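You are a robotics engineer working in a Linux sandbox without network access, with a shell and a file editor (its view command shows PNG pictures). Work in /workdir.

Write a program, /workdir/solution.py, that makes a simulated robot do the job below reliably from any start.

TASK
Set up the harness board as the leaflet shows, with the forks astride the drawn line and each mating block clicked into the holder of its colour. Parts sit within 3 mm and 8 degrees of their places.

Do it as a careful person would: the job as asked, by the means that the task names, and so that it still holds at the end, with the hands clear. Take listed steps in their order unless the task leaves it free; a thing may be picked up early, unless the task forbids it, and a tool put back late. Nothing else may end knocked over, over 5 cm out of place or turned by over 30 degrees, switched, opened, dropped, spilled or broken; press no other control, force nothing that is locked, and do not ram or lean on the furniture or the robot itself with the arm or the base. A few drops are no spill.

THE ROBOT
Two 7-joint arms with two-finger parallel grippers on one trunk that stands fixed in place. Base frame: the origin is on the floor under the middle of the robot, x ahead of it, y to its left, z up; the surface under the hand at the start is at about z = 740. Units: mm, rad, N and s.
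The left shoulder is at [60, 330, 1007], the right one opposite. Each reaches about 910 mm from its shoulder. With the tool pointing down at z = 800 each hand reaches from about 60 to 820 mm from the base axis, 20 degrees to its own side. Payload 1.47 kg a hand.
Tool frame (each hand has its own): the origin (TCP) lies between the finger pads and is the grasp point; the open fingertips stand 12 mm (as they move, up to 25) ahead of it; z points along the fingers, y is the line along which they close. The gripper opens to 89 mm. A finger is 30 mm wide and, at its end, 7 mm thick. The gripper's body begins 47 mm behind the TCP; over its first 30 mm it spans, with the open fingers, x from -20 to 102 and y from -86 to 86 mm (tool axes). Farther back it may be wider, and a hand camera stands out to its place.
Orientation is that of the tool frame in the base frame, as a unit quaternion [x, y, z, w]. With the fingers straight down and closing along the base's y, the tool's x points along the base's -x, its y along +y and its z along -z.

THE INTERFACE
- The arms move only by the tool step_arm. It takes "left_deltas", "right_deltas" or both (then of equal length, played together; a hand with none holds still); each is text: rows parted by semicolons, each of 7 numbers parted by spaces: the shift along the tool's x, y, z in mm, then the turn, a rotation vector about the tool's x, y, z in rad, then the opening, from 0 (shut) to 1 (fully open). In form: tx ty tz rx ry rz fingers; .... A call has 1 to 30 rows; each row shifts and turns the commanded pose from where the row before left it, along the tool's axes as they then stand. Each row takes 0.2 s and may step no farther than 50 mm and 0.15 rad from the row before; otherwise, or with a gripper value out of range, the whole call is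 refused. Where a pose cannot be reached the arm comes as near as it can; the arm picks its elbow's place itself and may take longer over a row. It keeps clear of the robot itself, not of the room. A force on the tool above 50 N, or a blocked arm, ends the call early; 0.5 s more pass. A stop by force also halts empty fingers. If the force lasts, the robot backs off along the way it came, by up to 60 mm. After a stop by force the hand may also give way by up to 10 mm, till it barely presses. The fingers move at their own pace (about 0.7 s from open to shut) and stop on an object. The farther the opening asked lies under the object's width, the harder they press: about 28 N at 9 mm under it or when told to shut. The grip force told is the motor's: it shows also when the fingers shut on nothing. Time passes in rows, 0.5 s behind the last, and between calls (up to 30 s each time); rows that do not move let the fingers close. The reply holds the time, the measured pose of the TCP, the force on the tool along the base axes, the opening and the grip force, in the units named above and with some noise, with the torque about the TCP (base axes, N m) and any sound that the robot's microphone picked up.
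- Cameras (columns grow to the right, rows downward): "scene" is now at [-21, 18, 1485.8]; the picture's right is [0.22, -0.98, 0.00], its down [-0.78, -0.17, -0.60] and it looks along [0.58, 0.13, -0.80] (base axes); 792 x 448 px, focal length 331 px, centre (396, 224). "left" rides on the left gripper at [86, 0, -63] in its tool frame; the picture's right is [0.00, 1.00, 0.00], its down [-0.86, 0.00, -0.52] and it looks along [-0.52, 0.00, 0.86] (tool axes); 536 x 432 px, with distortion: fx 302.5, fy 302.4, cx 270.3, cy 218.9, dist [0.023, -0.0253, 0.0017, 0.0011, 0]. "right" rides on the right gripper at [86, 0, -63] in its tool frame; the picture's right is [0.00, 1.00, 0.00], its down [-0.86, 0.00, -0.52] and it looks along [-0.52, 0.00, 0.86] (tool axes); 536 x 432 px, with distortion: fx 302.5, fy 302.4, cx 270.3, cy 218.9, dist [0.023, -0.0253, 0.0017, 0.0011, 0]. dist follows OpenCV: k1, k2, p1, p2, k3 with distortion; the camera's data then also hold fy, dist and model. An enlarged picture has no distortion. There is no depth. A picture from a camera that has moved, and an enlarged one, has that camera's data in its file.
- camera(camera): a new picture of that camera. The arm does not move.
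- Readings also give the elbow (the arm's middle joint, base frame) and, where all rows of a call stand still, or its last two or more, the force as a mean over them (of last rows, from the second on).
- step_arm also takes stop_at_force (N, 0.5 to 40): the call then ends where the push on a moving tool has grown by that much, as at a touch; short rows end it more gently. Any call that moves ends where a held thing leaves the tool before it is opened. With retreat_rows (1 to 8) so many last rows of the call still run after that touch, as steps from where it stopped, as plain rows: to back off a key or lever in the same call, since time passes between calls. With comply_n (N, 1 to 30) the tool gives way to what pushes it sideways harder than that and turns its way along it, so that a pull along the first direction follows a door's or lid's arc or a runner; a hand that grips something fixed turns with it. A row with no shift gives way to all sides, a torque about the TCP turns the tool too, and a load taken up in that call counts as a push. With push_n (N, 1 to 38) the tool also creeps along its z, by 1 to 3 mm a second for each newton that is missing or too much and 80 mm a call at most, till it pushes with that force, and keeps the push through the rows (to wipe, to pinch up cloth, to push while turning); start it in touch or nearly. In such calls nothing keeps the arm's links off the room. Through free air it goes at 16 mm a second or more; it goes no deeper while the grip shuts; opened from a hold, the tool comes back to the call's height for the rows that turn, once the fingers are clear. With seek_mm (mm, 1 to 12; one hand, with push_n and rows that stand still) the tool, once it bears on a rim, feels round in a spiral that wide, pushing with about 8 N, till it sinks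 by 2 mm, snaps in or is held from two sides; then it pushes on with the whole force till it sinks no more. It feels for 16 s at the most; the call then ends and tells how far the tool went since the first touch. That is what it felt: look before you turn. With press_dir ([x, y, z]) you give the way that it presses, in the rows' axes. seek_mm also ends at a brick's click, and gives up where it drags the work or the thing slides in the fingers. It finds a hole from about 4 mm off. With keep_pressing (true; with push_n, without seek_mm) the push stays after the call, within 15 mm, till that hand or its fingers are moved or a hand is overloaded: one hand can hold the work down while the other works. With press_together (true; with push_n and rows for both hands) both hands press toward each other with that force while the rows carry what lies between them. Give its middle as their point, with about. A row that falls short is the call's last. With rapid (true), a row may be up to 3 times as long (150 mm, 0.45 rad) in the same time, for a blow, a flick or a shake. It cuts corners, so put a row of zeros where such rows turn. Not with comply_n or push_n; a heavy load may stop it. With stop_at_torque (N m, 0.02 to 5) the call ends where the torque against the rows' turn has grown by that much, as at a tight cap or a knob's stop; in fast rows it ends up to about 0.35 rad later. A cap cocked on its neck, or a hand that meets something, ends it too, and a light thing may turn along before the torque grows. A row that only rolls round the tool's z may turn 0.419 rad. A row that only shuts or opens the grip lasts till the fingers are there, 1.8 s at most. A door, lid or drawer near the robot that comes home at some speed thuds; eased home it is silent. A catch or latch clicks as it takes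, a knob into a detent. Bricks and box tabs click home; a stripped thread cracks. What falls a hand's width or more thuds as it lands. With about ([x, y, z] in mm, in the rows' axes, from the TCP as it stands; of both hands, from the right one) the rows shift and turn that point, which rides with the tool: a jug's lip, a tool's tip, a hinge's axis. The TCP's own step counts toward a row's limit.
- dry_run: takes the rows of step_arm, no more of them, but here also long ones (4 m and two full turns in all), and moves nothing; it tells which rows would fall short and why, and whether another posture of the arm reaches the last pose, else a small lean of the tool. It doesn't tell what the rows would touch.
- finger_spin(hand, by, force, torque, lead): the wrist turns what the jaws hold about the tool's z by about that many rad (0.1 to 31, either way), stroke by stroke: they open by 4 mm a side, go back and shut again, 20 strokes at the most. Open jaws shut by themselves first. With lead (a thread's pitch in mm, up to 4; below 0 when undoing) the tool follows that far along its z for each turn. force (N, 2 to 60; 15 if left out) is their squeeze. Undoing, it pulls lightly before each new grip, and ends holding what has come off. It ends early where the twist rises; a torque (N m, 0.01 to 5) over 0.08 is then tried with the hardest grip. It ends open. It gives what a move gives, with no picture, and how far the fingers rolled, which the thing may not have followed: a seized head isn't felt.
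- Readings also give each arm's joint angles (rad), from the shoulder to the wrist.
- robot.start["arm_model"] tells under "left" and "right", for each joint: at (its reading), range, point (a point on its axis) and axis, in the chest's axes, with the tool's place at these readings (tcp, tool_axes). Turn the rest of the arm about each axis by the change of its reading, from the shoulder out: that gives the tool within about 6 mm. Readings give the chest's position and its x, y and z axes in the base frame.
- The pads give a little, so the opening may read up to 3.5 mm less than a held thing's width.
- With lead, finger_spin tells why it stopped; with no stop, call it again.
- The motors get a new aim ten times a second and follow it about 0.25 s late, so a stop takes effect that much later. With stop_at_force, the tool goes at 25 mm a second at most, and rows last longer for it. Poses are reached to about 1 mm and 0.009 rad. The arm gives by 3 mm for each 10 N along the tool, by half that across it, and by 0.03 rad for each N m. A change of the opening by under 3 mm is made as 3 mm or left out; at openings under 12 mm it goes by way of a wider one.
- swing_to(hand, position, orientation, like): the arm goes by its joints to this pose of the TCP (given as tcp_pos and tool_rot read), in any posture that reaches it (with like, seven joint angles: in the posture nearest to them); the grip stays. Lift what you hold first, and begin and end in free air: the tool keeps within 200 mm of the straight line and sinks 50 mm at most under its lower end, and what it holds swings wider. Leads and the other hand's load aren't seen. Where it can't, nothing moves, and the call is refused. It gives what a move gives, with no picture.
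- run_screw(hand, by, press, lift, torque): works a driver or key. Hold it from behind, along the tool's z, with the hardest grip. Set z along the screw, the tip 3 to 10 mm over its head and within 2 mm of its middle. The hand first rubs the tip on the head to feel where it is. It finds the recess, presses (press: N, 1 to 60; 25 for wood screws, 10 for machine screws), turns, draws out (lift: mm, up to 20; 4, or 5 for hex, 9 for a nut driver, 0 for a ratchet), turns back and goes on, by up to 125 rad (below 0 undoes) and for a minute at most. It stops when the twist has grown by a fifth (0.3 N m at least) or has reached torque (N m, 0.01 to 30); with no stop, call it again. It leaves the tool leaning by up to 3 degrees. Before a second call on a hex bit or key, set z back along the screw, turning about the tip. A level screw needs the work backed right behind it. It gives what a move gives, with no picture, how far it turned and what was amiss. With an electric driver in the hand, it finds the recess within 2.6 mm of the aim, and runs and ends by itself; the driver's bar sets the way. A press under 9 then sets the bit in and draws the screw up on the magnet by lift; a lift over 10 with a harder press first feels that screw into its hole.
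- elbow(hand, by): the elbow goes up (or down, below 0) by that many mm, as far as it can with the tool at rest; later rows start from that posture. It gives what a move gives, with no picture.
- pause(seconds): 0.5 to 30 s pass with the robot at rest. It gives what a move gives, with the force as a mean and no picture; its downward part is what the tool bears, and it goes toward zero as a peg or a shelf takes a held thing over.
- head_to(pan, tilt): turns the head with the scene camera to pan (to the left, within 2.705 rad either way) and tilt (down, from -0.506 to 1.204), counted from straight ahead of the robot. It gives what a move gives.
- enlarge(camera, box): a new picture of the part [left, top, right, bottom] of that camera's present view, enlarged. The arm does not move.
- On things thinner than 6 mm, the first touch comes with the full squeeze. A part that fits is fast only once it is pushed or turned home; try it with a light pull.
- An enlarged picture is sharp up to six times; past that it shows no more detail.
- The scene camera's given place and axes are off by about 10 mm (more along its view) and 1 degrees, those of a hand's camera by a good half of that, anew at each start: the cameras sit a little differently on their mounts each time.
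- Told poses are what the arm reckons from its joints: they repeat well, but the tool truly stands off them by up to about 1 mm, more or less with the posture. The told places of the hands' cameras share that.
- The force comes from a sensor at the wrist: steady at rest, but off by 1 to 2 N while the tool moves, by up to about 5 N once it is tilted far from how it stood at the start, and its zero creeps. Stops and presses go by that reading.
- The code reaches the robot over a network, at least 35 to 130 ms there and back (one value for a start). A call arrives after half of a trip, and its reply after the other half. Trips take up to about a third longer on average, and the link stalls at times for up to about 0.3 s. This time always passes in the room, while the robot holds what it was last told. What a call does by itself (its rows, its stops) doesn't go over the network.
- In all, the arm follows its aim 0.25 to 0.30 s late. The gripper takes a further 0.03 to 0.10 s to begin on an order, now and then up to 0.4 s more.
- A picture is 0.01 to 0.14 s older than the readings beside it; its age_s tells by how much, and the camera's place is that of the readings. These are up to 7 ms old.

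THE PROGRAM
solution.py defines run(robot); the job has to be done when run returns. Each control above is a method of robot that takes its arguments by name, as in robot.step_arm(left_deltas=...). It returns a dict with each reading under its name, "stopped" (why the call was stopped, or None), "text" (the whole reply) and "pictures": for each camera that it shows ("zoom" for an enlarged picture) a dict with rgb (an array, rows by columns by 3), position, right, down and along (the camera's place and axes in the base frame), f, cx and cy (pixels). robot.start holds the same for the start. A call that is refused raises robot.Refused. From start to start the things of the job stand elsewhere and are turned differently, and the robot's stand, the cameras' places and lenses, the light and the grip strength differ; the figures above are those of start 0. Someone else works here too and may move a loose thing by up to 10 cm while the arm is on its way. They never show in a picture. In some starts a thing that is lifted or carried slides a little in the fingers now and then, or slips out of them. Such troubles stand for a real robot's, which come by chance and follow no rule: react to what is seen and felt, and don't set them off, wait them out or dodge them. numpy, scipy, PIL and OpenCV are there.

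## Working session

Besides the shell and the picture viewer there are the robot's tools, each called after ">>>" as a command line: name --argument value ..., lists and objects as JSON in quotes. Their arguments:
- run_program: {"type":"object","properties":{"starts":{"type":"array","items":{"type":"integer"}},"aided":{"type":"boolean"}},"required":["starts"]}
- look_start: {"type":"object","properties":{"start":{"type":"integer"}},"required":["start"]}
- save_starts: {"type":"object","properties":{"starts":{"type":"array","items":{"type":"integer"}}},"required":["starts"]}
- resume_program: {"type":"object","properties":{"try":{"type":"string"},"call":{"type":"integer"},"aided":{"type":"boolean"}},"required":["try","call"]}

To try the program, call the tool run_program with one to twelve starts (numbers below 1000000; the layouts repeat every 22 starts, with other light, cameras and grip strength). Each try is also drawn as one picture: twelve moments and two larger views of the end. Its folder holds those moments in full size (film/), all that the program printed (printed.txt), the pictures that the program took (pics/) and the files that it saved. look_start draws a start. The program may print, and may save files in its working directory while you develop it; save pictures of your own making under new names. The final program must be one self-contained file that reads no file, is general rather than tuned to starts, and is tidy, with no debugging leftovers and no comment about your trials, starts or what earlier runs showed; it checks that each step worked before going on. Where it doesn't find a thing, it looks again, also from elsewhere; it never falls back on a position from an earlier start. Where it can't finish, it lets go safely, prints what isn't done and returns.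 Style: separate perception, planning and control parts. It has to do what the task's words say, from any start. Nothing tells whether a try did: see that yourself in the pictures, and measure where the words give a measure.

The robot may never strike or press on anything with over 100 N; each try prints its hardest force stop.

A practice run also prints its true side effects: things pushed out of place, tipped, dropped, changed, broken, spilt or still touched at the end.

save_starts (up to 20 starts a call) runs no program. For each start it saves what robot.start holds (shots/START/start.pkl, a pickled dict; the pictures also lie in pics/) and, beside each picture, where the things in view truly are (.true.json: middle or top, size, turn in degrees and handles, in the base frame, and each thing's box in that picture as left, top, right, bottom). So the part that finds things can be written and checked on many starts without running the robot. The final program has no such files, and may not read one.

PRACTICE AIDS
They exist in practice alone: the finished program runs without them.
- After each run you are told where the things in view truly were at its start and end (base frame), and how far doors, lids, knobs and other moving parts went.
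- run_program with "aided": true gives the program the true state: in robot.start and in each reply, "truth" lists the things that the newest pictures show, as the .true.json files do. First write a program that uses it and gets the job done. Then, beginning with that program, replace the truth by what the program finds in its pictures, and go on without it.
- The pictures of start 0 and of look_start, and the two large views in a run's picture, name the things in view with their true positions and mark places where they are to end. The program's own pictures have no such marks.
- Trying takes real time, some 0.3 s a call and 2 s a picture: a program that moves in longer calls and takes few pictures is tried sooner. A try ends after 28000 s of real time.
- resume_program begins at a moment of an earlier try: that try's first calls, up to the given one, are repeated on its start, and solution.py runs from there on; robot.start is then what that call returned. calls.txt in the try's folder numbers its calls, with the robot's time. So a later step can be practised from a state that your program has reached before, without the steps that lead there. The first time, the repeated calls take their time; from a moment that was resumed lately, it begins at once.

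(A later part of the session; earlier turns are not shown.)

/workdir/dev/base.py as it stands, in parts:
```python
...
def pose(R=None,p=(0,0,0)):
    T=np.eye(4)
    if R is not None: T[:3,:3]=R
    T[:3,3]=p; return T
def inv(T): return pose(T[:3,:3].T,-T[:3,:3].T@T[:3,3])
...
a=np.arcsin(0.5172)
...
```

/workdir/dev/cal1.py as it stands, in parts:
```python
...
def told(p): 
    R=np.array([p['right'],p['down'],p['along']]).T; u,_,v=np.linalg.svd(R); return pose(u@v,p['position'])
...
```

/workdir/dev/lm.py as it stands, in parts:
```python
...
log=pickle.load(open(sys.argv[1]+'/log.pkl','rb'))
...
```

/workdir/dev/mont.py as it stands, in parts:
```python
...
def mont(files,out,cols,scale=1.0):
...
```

View /workdir/start0/pics/000_scene.png

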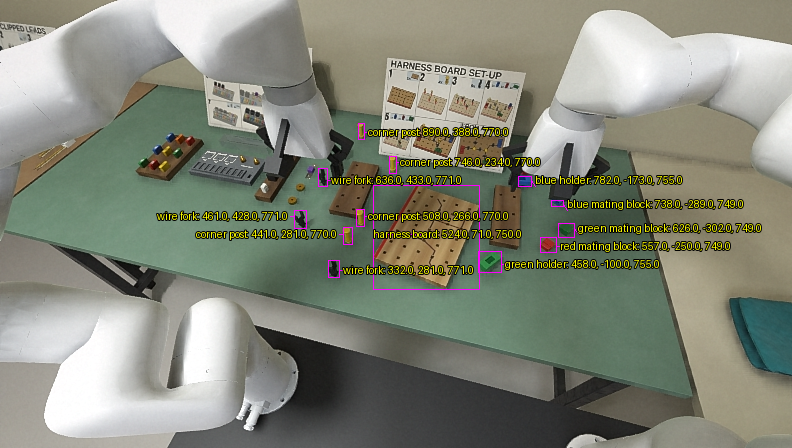

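View /workdir/dev/m0.png

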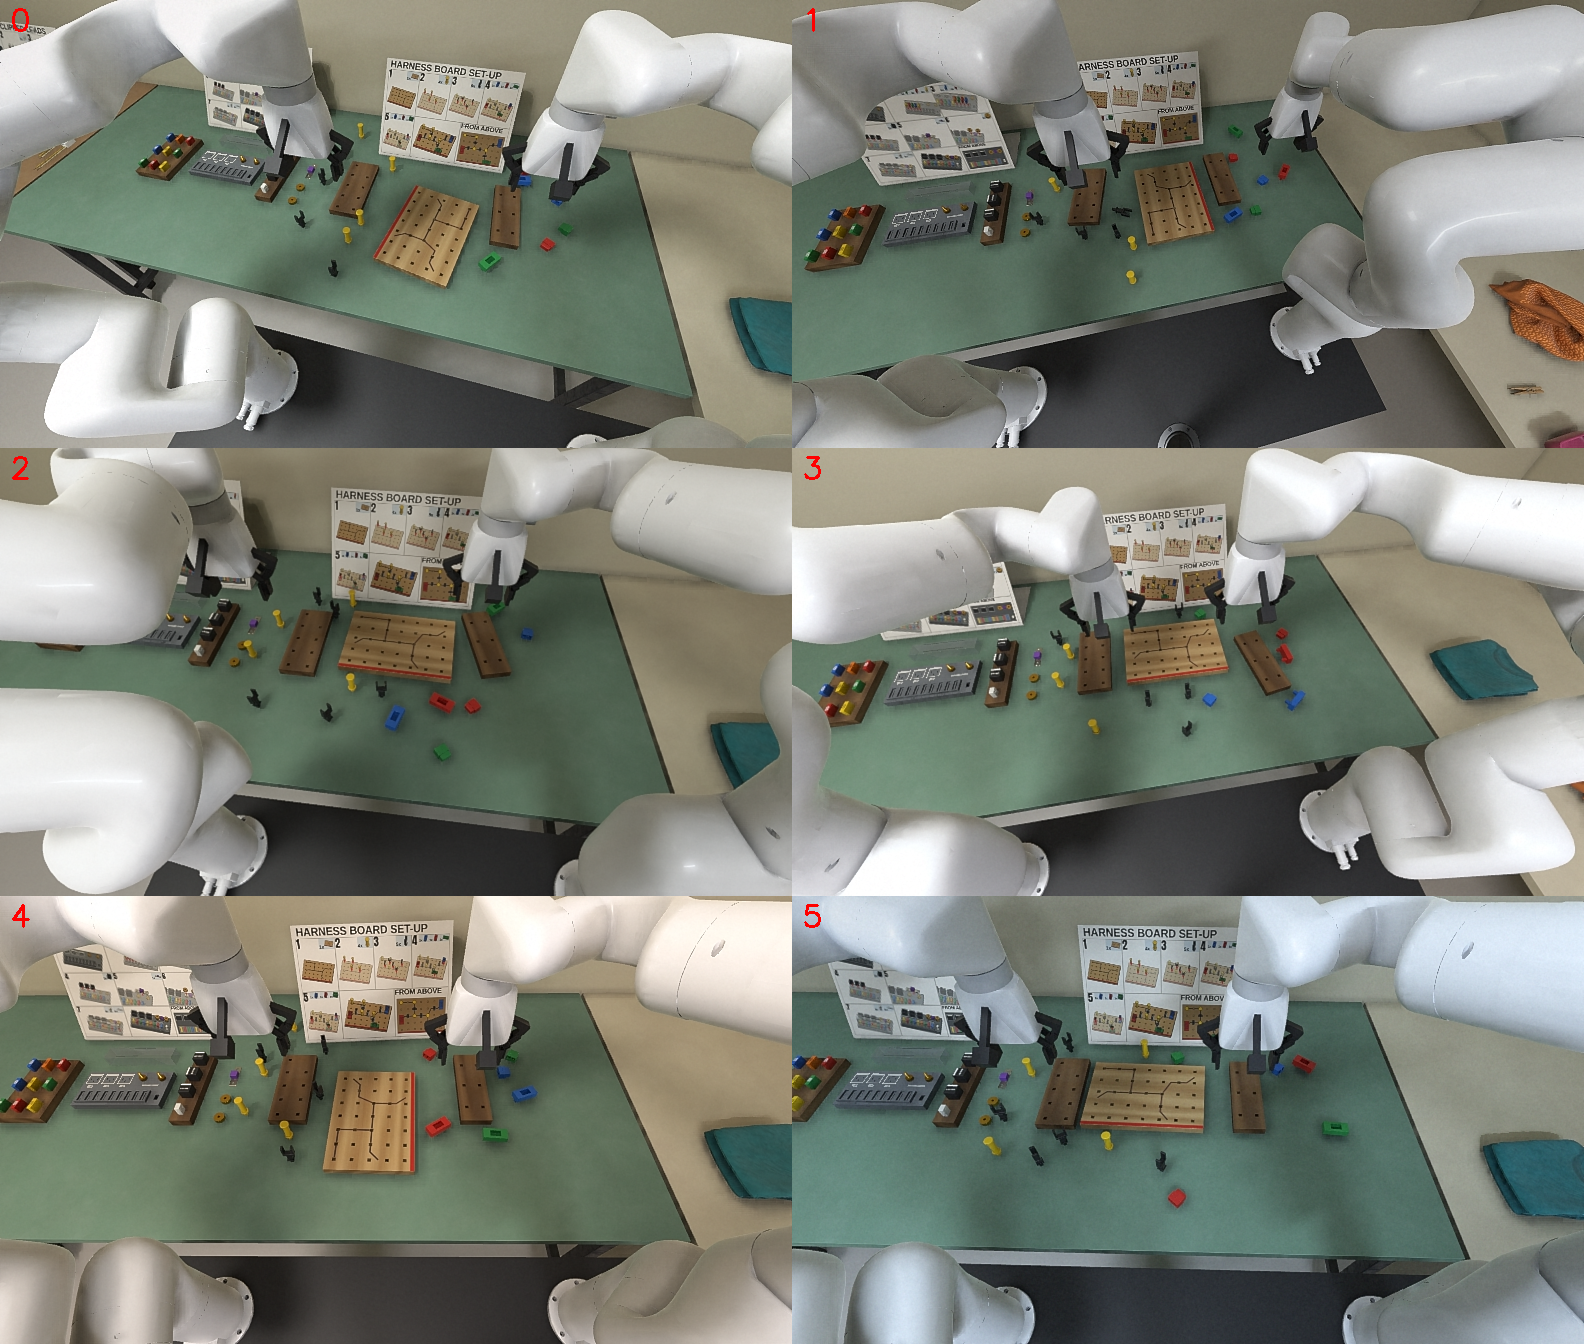

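```bash
cd /workdir && cat dev/cal1.py dev/rect.py dev/lm.py dev/mont.py dev/e1.py; cat shots/0/pics/000_scene.true.json | head -c 3000; cat shots/0/pics/000_left.json
```

```text
import sys; sys.path.insert(0,'dev')
from base import *
from scipy.optimize import least_squares
from scipy.ndimage import map_coordinates, gaussian_filter
def told(p): 
    R=np.array([p['right'],p['down'],p['along']]).T; u,_,v=np.linalg.svd(R); return pose(u@v,p['position'])
def se3(v): return pose(Rot.from_rotvec(v[3:]).as_matrix(),v[:3])
def proj(C,p,P,k=1):
    q=(P-C[:3,3])@C[:3,:3]; return np.c_[p['cx']+k*p['f']*q[:,0]/q[:,2],p['cy']+k*p['f']*q[:,1]/q[:,2]]
def blobs(p):
    g=p['rgb'][...,0].astype(np.float32); bg=cv2.morphologyEx(g,cv2.MORPH_CLOSE,np.ones((45,45)))
    m=(g<0.7*bg).astype(np.uint8); n,l,st,c=cv2.connectedComponentsWithStats(m)
    return c[[i for i in range(1,n) if 30<st[i,4]<1200 and st[i,4]>0.45*st[i,2]*st[i,3]]]
if __name__=='__main__':
    log=pickle.load(open('runs/005_start0/log.pkl','rb'))
    print(np.mean([inv(l[l['cam']])@told(l['pic']) for l in log],0).round(4).tolist())
    Z=[l for l in log if 'dist' not in l['pic']]
    G=np.array([[i,j] for i in range(-3,4) for j in range(-2,3)],float)
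    for cam in ('left','right'):
        V=[l['pic'] for l in Z if l['cam']==cam]
        def model(v,hs=0):
            B=pose(rot('z',169),[524,71,760])@se3(np.r_[v[6:9],0,0,v[9]]); return B,np.c_[G*v[10]+[0,v[11]*0],np.zeros(35)]
        v=np.r_[np.zeros(10),40,1.]
        for gate in (30,20,8,4):
            M=[]
            for p in V:
                B,H=model(v); u=proj(told(p)@se3(v[:6]),p,H@B[:3,:3].T+B[:3,3],v[11]); b=blobs(p)
                d=np.linalg.norm(u[:,None]-b[None],axis=2); i=d.argmin(0); ok=d.min(0)<gate; M.append((i[ok],b[ok]))
            def res(v):
                B,H=model(v); W=H@B[:3,:3].T+B[:3,3]
                return np.concatenate([(proj(told(p)@se3(v[:6]),p,W[i],v[11])-b).ravel() for p,(i,b) in zip(V,M)])
            s=least_squares(res,v,loss='soft_l1');v=s.x
            print(cam,gate,len(s.fun),np.median(abs(s.fun)),v[:3],np.degrees(v[3:6]),v[6:9],np.degrees(v[9]),v[10:].round(4).tolist())
        for p,(i,b) in zip(V,M):
            B,H=model(v); W=H@B[:3,:3].T+B[:3,3]; r=proj(told(p)@se3(v[:6]),p,W[i],v[11])-b; print('  ',np.median(r,0),r.std(0),p['f'],p['cx'],p['cy'])
import sys; sys.path.insert(0,'dev')
from cal1 import *
from mont import mont
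MOUNT={'left':np.r_[0.04,-4.83,-5.6,np.radians([0.3,-0.38,-0.25])],'right':np.r_[6.0,8.5,-4.3,np.radians([-0.74,-1.04,0.16])]}
def rect(l,T,a,b,ra,rb,s,grid=5,gam=0.7):
    p=l['pic'];C=told(p)@se3(MOUNT[l['cam']])
    A,B=np.meshgrid(np.arange(ra[0],ra[1],1/s),np.arange(rb[0],rb[1],1/s))
    P=T[:3,3]+A.reshape(-1,1)*T[:3,a]+B.reshape(-1,1)*T[:3,b]
    u=proj(C,p,P).reshape(A.shape+(2,)).astype(np.float32)
    im=cv2.remap(p['rgb'][...,::-1],u[...,0],u[...,1],cv2.INTER_CUBIC); im=(255*(im/255.)**gam).astype('uint8');o=im.copy()
    for v in range(ra[0],ra[1]):
        if v%grid==0: cv2.line(o,(int((v-ra[0])*s),0),(int((v-ra[0])*s),9999),(255,0,0),1)
    for v in range(rb[0],rb[1]):
        if v%grid==0: cv2.line(o,(0,int((v-rb[0])*s)),(9999,int((v-rb[0])*s)),(255,0,0),1)
    im=cv2.addWeighted(im,0.7,o,0.3,0)
    for v in range(ra[0],ra[1]):
        if v%(2*grid)==0: cv2.putText(im,str(v),(int((v-ra[0])*s),12),0,0.4,(0,0,255),1)
    for v in range(rb[0],rb[1]):
        if v%(2*grid)==0: cv2.putText(im,str(v),(0,int((v-rb[0])*s)),0,0.4,(0,0,255),1)
    return im
if __name__=='__main__':
    L=pickle.load(open('runs/006_start0/log.pkl','rb'))
    mont([rect(L[i],L[i]['left'],a,2,(-20,20),(0,75),10,gam=0.9) for i,a in ((22,0),(24,1),(29,0),(31,1))],'dev/a.png',4)
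    mont([rect(L[i],L[i]['left'],a,2,(-110,130),(-220,40),3,10) for i,a in ((16,0),(14,1))],'dev/b.png',4)
import sys,pickle,cv2,re
sys.path.insert(0,'dev')
from mont import mont
log=pickle.load(open(sys.argv[1]+'/log.pkl','rb'))
ims=[]
for i,l in enumerate(log):
    if re.search(sys.argv[2],f"{i}:{l['tag']}"):
        im=l['pic']['rgb'][...,::-1].copy()[:,:536] if l['cam']!='scene' else cv2.resize(l['pic']['rgb'][...,::-1],(536,303))
        if len(sys.argv)>5: im=(255*(im/255.)**float(sys.argv[5])).astype('uint8')
        cv2.putText(im,f"{i} {l['tag']}",(5,22),0,0.7,(0,255,255),2);ims.append(im)
mont(ims,'dev/a.png',int(sys.argv[3]),float(sys.argv[4]))
import sys,cv2,numpy as np
def mont(files,out,cols,scale=1.0):
    ims=[cv2.imread(f) if isinstance(f,str) else f for f in files]
    ims=[cv2.resize(i,None,fx=scale,fy=scale,interpolation=cv2.INTER_AREA if scale<1 else cv2.INTER_CUBIC) for i in ims]
    h=max(i.shape[0] for i in ims); w=max(i.shape[1] for i in ims)
    rows=(len(ims)+cols-1)//cols
    m=np.zeros((rows*h,cols*w,3),np.uint8)
    for k,i in enumerate(ims):
        r,c=divmod(k,cols); m[r*h:r*h+i.shape[0],c*w:c*w+i.shape[1]]=i
        if isinstance(files[k],str): cv2.putText(m,files[k].split('/')[-1][:-4],(c*w+3,r*h+14),0,0.45,(0,255,255),1)
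    cv2.imwrite(out,m)
if __name__=='__main__':
    mont(sys.argv[4:],sys.argv[1],int(sys.argv[2]),float(sys.argv[3]))
def run(robot):
    x=X(robot)
    try:
        x.move('right',tool([330,-400,1050]),say=True)
        for p,yaw,tilt in [([500,71,900],0,0),([500,71,960],0,-25),([524,71,880],80,0),([524,71,900],-80,-10),([524,71,900],-170,-10),([450,110,850],-30,0)]:
            x.move('left',tool(p,yaw,tilt),say=True)
            x.pic('left','board'); x.zoom('left',[100,80,436,351],'board')
        x.move('left',tool([400,300,1000],0,0),say=True)
        for p,yaw,tilt in [([500,71,900],0,0),([500,71,960],0,-25),([524,71,880],80,0),([524,71,900],-80,-10),([524,71,900],-170,-10),([450,10,850],30,0)]:
            if yaw==0 and tilt==0: x.move('left',tool([300,450,1050],0,0))
            x.move('right',tool(p,yaw,tilt),say=True)
            x.pic('right','board'); x.zoom('right',[100,80,436,351],'board')
        x.move('right',tool([330,-400,1050]),say=True)
        r=robot.dry_run(left_deltas='-400 0 0 0 0 0 1;-100 0 0 0 0 0 1')
        print(r['text']); print({k:v for k,v in r.items() if k not in('text','truth')})
        r=x.swing('left',tool([400,200,1000],120,20))
        print(r['text'])
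    finally: x.save()
{"time_s": 0.0, "things": [{"name": "harness board", "centre": [524.0, 71.0, 750.0], "size": [292.0, 204.0, 20.0], "yaw": 169.0, "tilt": 0, "foot_top_z": [740.0, 760.0], "box": [373, 185, 479, 289]}, {"name": "wire fork", "centre": [714.0, 413.0, 771.0], "size": [26.0, 16.0, 62.0], "yaw": 70.0, "tilt": 0, "foot_top_z": [740.0, 802.0]}, {"name": "wire fork", "centre": [461.0, 428.0, 771.0], "size": [26.0, 16.0, 62.0], "yaw": 162.0, "tilt": 0, "foot_top_z": [740.0, 802.0], "box": [294, 210, 306, 228]}, {"name": "wire fork", "centre": [636.0, 433.0, 771.0], "size": [26.0, 16.0, 62.0], "yaw": 2.0, "tilt": 0, "foot_top_z": [740.0, 802.0], "box": [318, 168, 327, 186]}, {"name": "wire fork", "centre": [332.0, 281.0, 771.0], "size": [26.0, 16.0, 62.0], "yaw": 0.0, "tilt": 0, "foot_top_z": [740.0, 802.0], "box": [328, 260, 339, 277]}, {"name": "wire fork", "centre": [771.0, 409.0, 771.0], "size": [26.0, 16.0, 62.0], "yaw": 12.0, "tilt": 0, "foot_top_z": [740.0, 802.0]}, {"name": "corner post", "centre": [441.0, 281.0, 770.0], "size": [20.0, 20.0, 61.0], "yaw": -82.0, "tilt": 0, "foot_top_z": [740.0, 801.0], "box": [343, 227, 352, 244]}, {"name": "corner post", "centre": [890.0, 388.0, 770.0], "size": [20.0, 20.0, 61.0], "yaw": 47.0, "tilt": 0, "foot_top_z": [740.0, 801.0], "box": [358, 123, 364, 139]}, {"name": "corner post", "centre": [746.0, 234.0, 770.0], "size": [20.0, 20.0, 61.0], "yaw": -166.0, "tilt": 0, "foot_top_z": [740.0, 801.0], "box": [389, 156, 396, 173]}, {"name": "corner post", "centre": [508.0, 266.0, 770.0], "size": [20.0, 20.0, 61.0], "yaw": -112.0, "tilt": 0, "foot_top_z": [740.0, 801.0], "box": [356, 209, 364, 226]}, {"name": "green holder", "centre": [458.0, -100.0, 755.0], "size": [56.0, 26.0, 30.0], "yaw": 141.0, "tilt": 0, "foot_top_z":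 [740.0, 770.0], "box": [478, 251, 501, 272]}, {"name": "red holder", "centre": [846.0, -183.0, 755.0], "size": [56.0, 26.0, 30.0], "yaw": -164.0, "tilt": 0, "foot_top_z": [740.0, 770.0]}, {"name": "blue holder", "centre": [782.0, -173.0, 755.0], "size": [56.0, 26.0, 30.0], "yaw": 98.0, "tilt": 0, "foot_top_z": [740.0, 770.0], "box": [518, 176, 531, 186]}, {"name": "green mating block", "centre": [626.0, -302.0, 749.0], "size": [28.0, 18.0, 30.0], "yaw": -32.0, "tilt": 90, "foot_top_z": [740.0, 758.0], "box": [558, 223, 574, 237]}, {"name": "red mating block", "centre": [557.0, -250.0, 749.0], "size": [28.0, 18.0, 30.0], "yaw": 56.0, "tilt": 90, "foot_top_z": [740.0, 758.0], "box": [540, 237, 556, 252]}, {"name": "blue mating block", "centre": [738.0, -289.0, 749.0], "size": [28.0, 18.0, 30.0], "yaw": -126.0, "tilt": 90, "foot_top_z": [740.0, 758.0], "box": [551, 200, 563, 206]}]}{"position": [281.0, 281.7, 1150.1], "right": [-0.0014, 1.0, -0.0006], "down": [0.8557, 0.0015, 0.5176], "along": [0.5176, 0.0004, -0.8557], "f": 302.5, "cx": 270.3, "cy": 218.9, "fy": 302.4, "dist": [0.023, -0.0253, 0.0017, 0.0011, 0], "model": "radial", "age_s": 0.079}
```

```bash
cd /workdir && python3 - <<'E'
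import pickle,glob
for d in sorted(glob.glob('runs/*/log.pkl')):
    L=pickle.load(open(d,'rb')); print(d,[f"{i}:{l['tag']}" for i,l in enumerate(L)])
E
python3 dev/mont.py dev/a.png 3 1 shots/{0,3,8}/pics/000_left.png shots/{0,3,8}/pics/000_right.png
```

```text
runs/005_start0/log.pkl ['0:board', '1:board', '2:board', '3:board', '4:board', '5:board', '6:board', '7:board', '8:board', '9:board', '10:board', '11:board', '12:board', '13:board', '14:board', '15:board', '16:board', '17:board', '18:board', '19:board', '20:board', '21:board', '22:board', '23:board']
runs/006_start0/log.pkl ['0:g89', '1:own89', '2:g60', '3:own60', '4:g40', '5:own40', '6:g26', '7:own26', '8:g14', '9:own14', '10:g0', '11:own0', '12:side0', '13:side', '14:side', '15:side', '16:front', '17:front', '18:forkpre', '19:forkat', '20:forkheld', '21:forkup', '22:fork90', '23:fork45', '24:fork0', '25:postpre', '26:postat', '27:postheld', '28:postup', '29:post90', '30:post45', '31:post0']
runs/007_start0/log.pkl ['0:holderpre', '1:holderup', '2:holder0', '3:holder45', '4:holder90', '5:holder135', '6:holder180', '7:back', '8:holderunder', '9:blockpre', '10:blockup', '11:block0', '12:block45', '13:block90', '14:block135', '15:block180', '16:back', '17:blockunder']
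runs/008_start0/log.pkl ['0:[0, 0]', '1:[1, 0]', '2:[-1, 0]', '3:[0, 1]', '4:[0, -1]', '5:[0, 0]', '6:[0, 2]', '7:[0, -2]', '8:[2, 0]', '9:last', '10:in', '11:[0, 0]', '12:[1, 0]', '13:[-1, 0]', '14:[0, 1]', '15:[0, -1]', '16:[0, 0]', '17:[0, 2]', '18:[0, -2]', '19:[2, 0]', '20:last', '21:in']
runs/009_start0/log.pkl ['0:s', '1:leaf', '2:leaf', '3:leaf', '4:held', '5:stand', '6:stand', '7:over', '8:in']
runs/010_start0/log.pkl ['0:held', '1:stand', '2:stand', '3:over', '4:in']
runs/011_start0/log.pkl ['0:held', '1:stand', '2:stand', '3:over', '4:in']
```

View /workdir/dev/a.png

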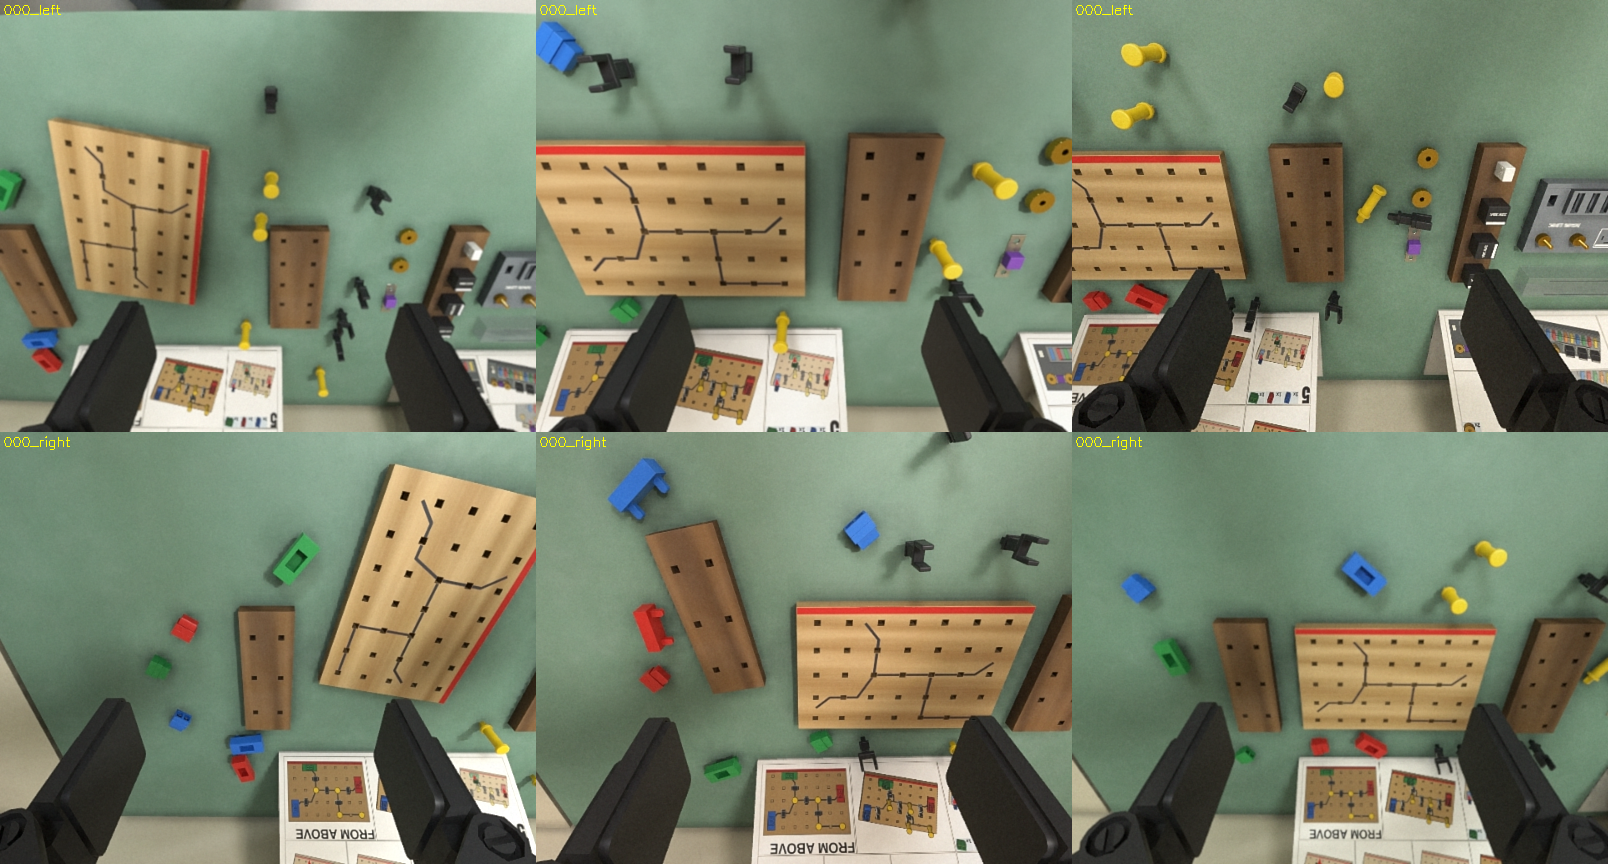

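```bash
cd /workdir && python3 dev/lm.py runs/009_start0 '.' 3 1 && cp dev/a.png dev/b.png && python3 - <<'E'
import sys,pickle,cv2
sys.path.insert(0,'dev')
from mont import mont
ims=[]
for r,idx in (('006',(18,21,25,28,1,7)),('008',(0,10,11,21)),('007',(0,9))):
    L=pickle.load(open(f'runs/{r}_start0/log.pkl','rb'))
    for i in idx: ims.append(L[i]['pic']['rgb'][...,::-1].copy())
mont(ims,'dev/a.png',4,0.85)
E
```

```text
(no output)
```

View /workdir/dev/a.png

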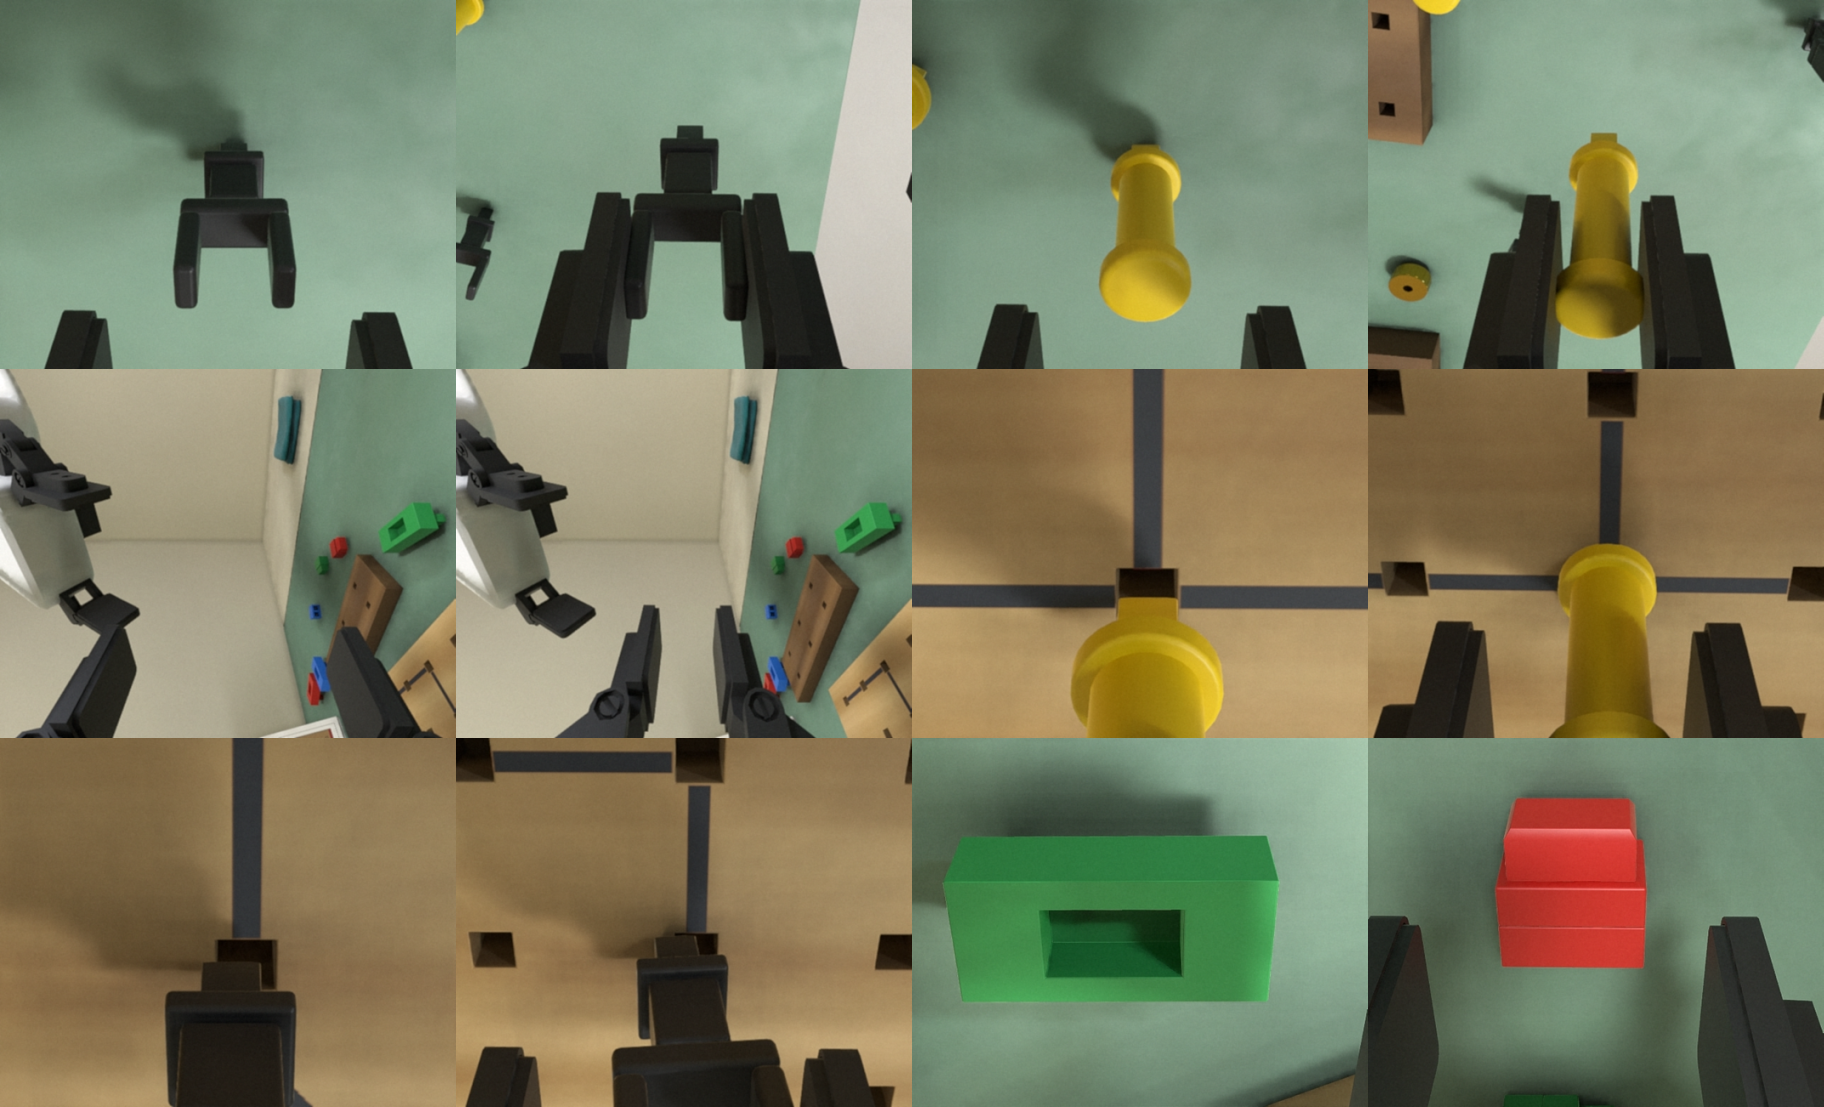

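View /workdir/dev/b.png

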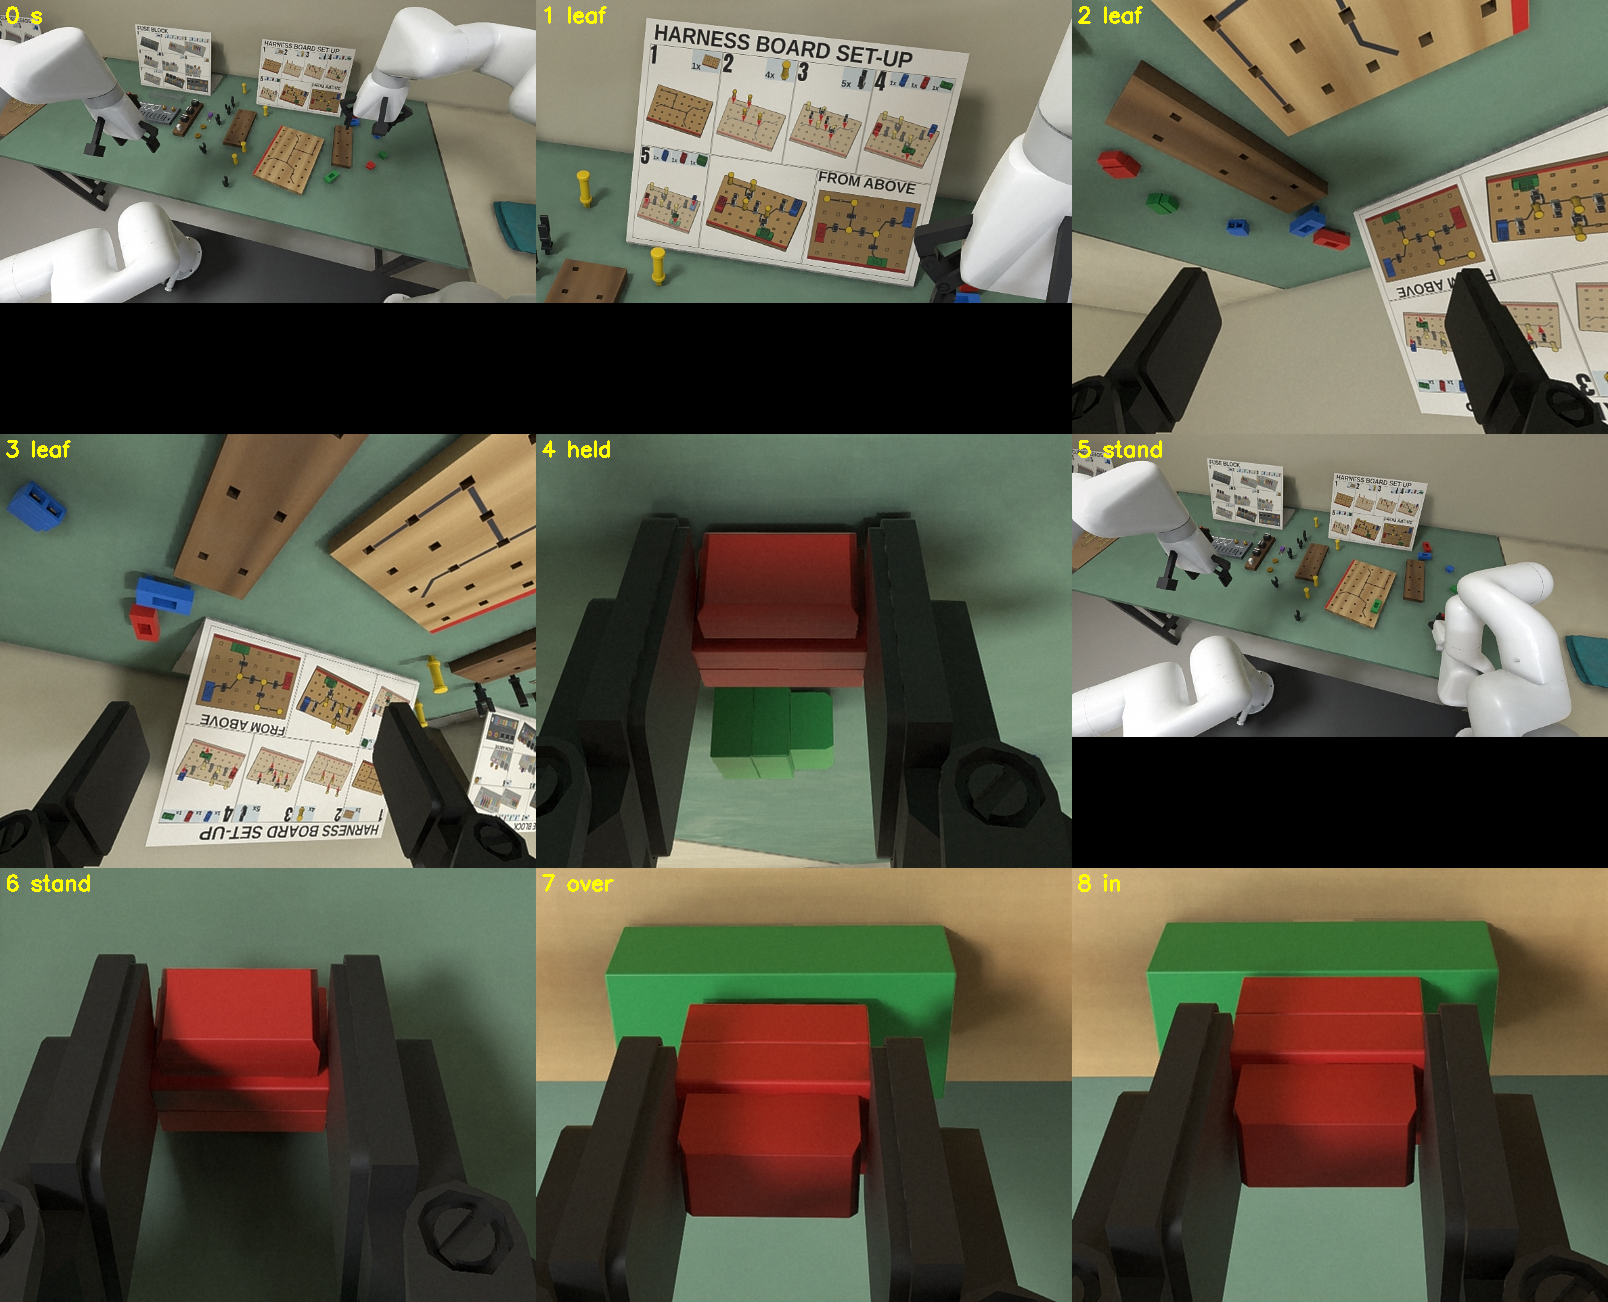

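```bash
cd /workdir && df -h . | tail -1 && ls runs/011_start0 runs/011_start0/pics | head -50 && cat runs/011_start0/calls.txt | head -8 && cat runs/011_start0/pics/*zoom*.json | head -c 600; echo; python3 - <<'E'
import pickle,numpy as np
s=pickle.load(open('shots/3/start.pkl','rb'))
print({k:(v if k not in('pictures','text','arm_model') else '..') for k,v in s.items()})
import cv2,scipy;print(cv2.__version__,scipy.__version__,np.__version__)
import sys; sys.path.insert(0,'dev')
from cal1 import *
for i in range(0,22,3):
    s=pickle.load(open(f'shots/{i}/start.pkl','rb'))
    for h in('left','right'):
        T=pose(Rot.from_quat(s[h+'_tool_rot']).as_matrix(),s[h+'_tcp_pos']);p=s['pictures'][h]
        M=inv(T)@told(p);print(i,h,M[:3,3],M[:3,2],p['f'],p['cx'],p['cy'],p['dist'],s[h+'_tcp_pos'],s[h+'_joint angles'])
    p=s['pictures']['scene'];print({k:v for k,v in p.items() if k!='rgb'},s['head pan, tilt'],s['chest position'])
E
```

```text
/dev/vda        252G  1.7G   80G   2% /
runs/011_start0:
calls.txt
film
film.png
log.pkl
pics
printed.txt
solution.py

runs/011_start0/pics:
000_left.json
000_left.png
000_right.json
000_right.png
000_scene.json
000_scene.png
016_scene.json
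016_scene.png
019_scene.json
019_scene.png
022_zoom.json
022_zoom.png
027_scene.json
027_scene.png
028_zoom.json
028_zoom.png
033_scene.json
033_scene.png
042_zoom.json
042_zoom.png
063_zoom.json
063_zoom.png
067_scene.json
067_scene.png
1 2.0 s step_arm
2 4.3 s step_arm
3 5.3 s step_arm
4 8.0 s step_arm
5 9.6 s step_arm
6 10.7 s step_arm
7 12.2 s step_arm
8 13.8 s step_arm
{"position": [564.0, -401.7, 792.6], "right": [-0.8505, 0.526, -0.0004], "down": [0.2944, 0.4768, 0.8283], "along": [0.4359, 0.7042, -0.5604], "f": 749.1, "cx": 270.1, "cy": 37.2, "age_s": 0.088}{"position": [429.4, -385.1, 889.3], "right": [-0.1365, -0.9831, -0.1225], "down": [-0.8575, 0.1791, -0.4823], "along": [0.496, 0.0392, -0.8674], "f": 785.9, "cx": 218.7, "cy": -77.4, "age_s": 0.078}{"position": [464.8, 87.8, 882.3], "right": [0.9822, -0.1879, 0.0048], "down": [-0.1631, -0.8396, 0.518], "along": [-0.0933, -0.5096, -0.8554], "f": 837.2, "cx": 266.3, "cy": 101.1, "age_s": 0.078}{"positio
{'stopped': None, 'text': '..', 'clock': 0.0, 'left_tcp_pos': [485.1, 89.2, 986.7], 'left_tool_rot': [0.0, 1.0, 0.0, 0.001], 'left_wrist_force': [0.0, 0.0, 0.0], 'left_wrist_torque': [0.0, 0.0, 0.0], 'left_width': 88.8, 'left_grip_force': 0.1, 'left_joint angles': [0.239, 0.052, 0.283, 1.925, -0.016, 1.164, -2.613], 'left_elbow': [120.0, 299.9, 1297.0], 'right_tcp_pos': [421.0, -192.4, 1045.0], 'right_tool_rot': [0.0, 1.0, 0.0, 0.0], 'right_wrist_force': [0.0, 0.0, 0.0], 'right_wrist_torque': [0.0, 0.0, 0.0], 'right_width': 88.8, 'right_grip_force': 0.0, 'right_joint angles': [1.429, -0.529, -0.846, 2.119, -0.394, 1.405, -2.416], 'right_elbow': [82.0, -451.9, 1277.1], 'chest position': [0.1, 0.2, 1007.0], 'chest axes': [[1.0, 0.0004, 0.0], [-0.0004, 1.0, 0.0], [0.0, 0.0, 1.0]], 'head pan, tilt': [-0.148, 0.949],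 'pictures': '..', 'arm_model': '..'}
4.12.0 1.16.1 2.3.5
0 left [ 85.4   -0.67 -63.6 ] [-0.52 -0.    0.86] 302.5 270.3 218.9 [ 0.02 -0.03  0.    0.    0.  ] [366.4, 282.5, 1086.5] [1.11, -0.768, -0.616, 2.19, -0.414, 1.614, -2.522]
0 right [ 86.3  -0.1 -63.5] [-0.52 -0.    0.86] 302.5 270.3 218.9 [ 0.02 -0.03  0.    0.    0.  ] [443.6, -132.5, 1059.9] [0.979, -0.183, -0.457, 1.95, -0.082, 1.358, -2.597]
{'position': array([ -21. ,   18. , 1485.8]), 'right': array([ 0.22, -0.98,  0.  ]), 'down': array([-0.78, -0.17, -0.6 ]), 'along': array([ 0.58,  0.13, -0.8 ]), 'f': 330.8, 'cx': 396.0, 'cy': 224.0, 'age_s': 0.073} [0.218, 0.929] [0.0, 0.1, 1007.0]
3 left [ 86.47  -1.2  -63.87] [-0.52  0.    0.86] 302.5 270.3 218.9 [ 0.02 -0.03  0.    0.    0.  ] [485.1, 89.2, 986.7] [0.239, 0.052, 0.283, 1.925, -0.016, 1.164, -2.613]
3 right [ 86.    0.2 -63.4] [-0.52  0.    0.86] 302.5 270.3 218.9 [ 0.02 -0.03  0.    0.    0.  ] [421.0, -192.4, 1045.0] [1.429, -0.529, -0.846, 2.119, -0.394, 1.405, -2.416]
{'position': array([ -21.4,  -12.1, 1484.2]), 'right': array([-0.15, -0.99,  0.  ]), 'down': array([-0.8 ,  0.12, -0.58]), 'along': array([ 0.58, -0.09, -0.81]), 'f': 317.3, 'cx': 396.0, 'cy': 224.0, 'age_s': 0.041} [-0.148, 0.949] [0.1, 0.2, 1007.0]
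6 left [ 85.82  -0.9  -63.82] [-0.51  0.    0.86] 302.5 270.3 218.9 [ 0.02 -0.03  0.    0.    0.  ] [392.5, 245.8, 1049.1] [1.415, -0.798, -0.81, 2.213, -0.548, 1.545, -2.344]
6 right [ 86.2    0.37 -63.4 ] [-0.51  0.    0.86] 302.5 270.3 218.9 [ 0.02 -0.03  0.    0.    0.  ] [457.0, -73.8, 1030.8] [0.482, -0.021, 0.091, 1.881, 0.002, 1.283, -2.569]
{'position': array([ -16. ,    3.7, 1489.7]), 'right': array([ 0.04, -1.  ,  0.  ]), 'down': array([-0.77, -0.03, -0.64]), 'along': array([ 0.64,  0.03, -0.77]), 'f': 300.9, 'cx': 396.0, 'cy': 224.0, 'age_s': 0.041} [0.044, 0.881] [-0.2, -0.1, 1006.9]
9 left [ 85.7   0.7 -63.6] [-0.52  0.    0.86] 302.5 270.3 218.9 [ 0.02 -0.03  0.    0.    0.  ] [381.9, 85.2, 1085.6] [0.663, -0.25, -0.01, 1.962, -0.003, 1.429, -2.489]
9 right [ 86.5   0.  -63.1] [-0.52  0.    0.86] 302.5 270.3 218.9 [ 0.02 -0.03  0.    0.    0.  ] [354.4, -166.6, 1090.7] [1.054, -0.529, -0.401, 2.131, -0.199, 1.506, -2.426]
{'position': array([ -22.2,   -8. , 1482.7]), 'right': array([-0.1, -1. ,  0. ]), 'down': array([-0.82,  0.08, -0.57]), 'along': array([ 0.56, -0.06, -0.82]), 'f': 285.1, 'cx': 396.0, 'cy': 224.0, 'age_s': 0.028} [-0.099, 0.967] [0.2, 0.0, 1007.0]
12 left [ 87.2  -0.3 -63.7] [-0.52  0.    0.86] 302.5 270.3 218.9 [ 0.02 -0.03  0.    0.    0.  ] [457.5, 287.1, 1031.1] [0.939, -0.367, -0.714, 2.124, -0.244, 1.307, -2.817]
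12 right [ 85.7  -0.3 -63.3] [-0.52  0.    0.86] 302.5 270.3 218.9 [ 0.02 -0.03  0.    0.    0.  ] [453.4, -92.9, 1033.2] [0.447, -0.068, 0.093, 1.925, 0.007, 1.283, -2.606]
{'position': array([ -17.6,    4.8, 1487.8]), 'right': array([ 0.06, -1.  ,  0.  ]), 'down': array([-0.79, -0.04, -0.62]), 'along': array([ 0.62,  0.04, -0.79]), 'f': 359.2, 'cx': 396.0, 'cy': 224.0, 'age_s': 0.022} [0.056, 0.906] [-0.0, -0.0, 1006.9]
15 left [ 86.93   0.9  -63.62] [-0.52  0.    0.86] 302.5 270.3 218.9 [ 0.02 -0.03  0.    0.    0.  ] [417.3, 200.1, 1088.7] [0.658, -0.34, -0.251, 2.023, -0.086, 1.452, -2.709]
15 right [ 86.2  -0.2 -63.3] [-0.52  0.    0.86] 302.5 270.3 218.9 [ 0.02 -0.03  0.    0.    0.  ] [440.7, -140.6, 993.3] [1.23, -0.222, -0.712, 2.14, -0.157, 1.175, -2.552]
{'position': array([ -18.9,    7.6, 1486.4]), 'right': array([ 0.09, -1.  ,  0.  ]), 'down': array([-0.79, -0.07, -0.6 ]), 'along': array([ 0.6 ,  0.06, -0.8 ]), 'f': 330.1, 'cx': 396.0, 'cy': 224.0, 'age_s': 0.046} [0.091, 0.922] [0.0, -0.1, 1006.9]
18 left [ 86.37  -0.6  -63.57] [-0.52 -0.    0.86] 302.5 270.3 218.9 [ 0.02 -0.03  0.    0.    0.  ] [398.6, 234.6, 1039.4] [1.419, -0.745, -0.831, 2.218, -0.527, 1.489, -2.356]
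18 right [ 85.7   0.1 -63. ] [-0.52 -0.    0.86] 302.5 270.3 218.9 [ 0.02 -0.03  0.    0.    0.  ] [381.9, -87.8, 1061.6] [0.789, -0.26, -0.126, 2.039, -0.033, 1.361, -2.466]
{'position': array([ -16.7,   -2.5, 1488.8]), 'right': array([-0.03, -1.  ,  0.  ]), 'down': array([-0.78,  0.02, -0.63]), 'along': array([ 0.63, -0.02, -0.78]), 'f': 310.8, 'cx': 396.0, 'cy': 224.0, 'age_s': 0.089} [-0.03, 0.894] [0.1, 0.1, 1006.9]
21 left [ 86.7   -0.33 -63.6 ] [-0.52 -0.    0.86] 302.5 270.3 218.9 [ 0.02 -0.03  0.    0.    0.  ] [397.3, 290.3, 1058.4] [1.381, -0.871, -0.827, 2.182, -0.599, 1.623, -2.409]
21 right [ 85.63   0.1  -63.43] [-0.52 -0.    0.86] 302.5 270.3 218.9 [ 0.02 -0.03  0.    0.    0.  ] [459.2, -57.9, 1042.2] [0.51, 0.014, 0.089, 1.808, 0.0, 1.321, -2.543]
{'position': array([ -20.4,   15.5, 1486. ]), 'right': array([ 0.19, -0.98,  0.  ]), 'down': array([-0.79, -0.15, -0.6 ]), 'along': array([ 0.59,  0.11, -0.8 ]), 'f': 326.7, 'cx': 396.0, 'cy': 224.0, 'age_s': 0.096} [0.187, 0.927] [0.1, -0.0, 1007.0]
```

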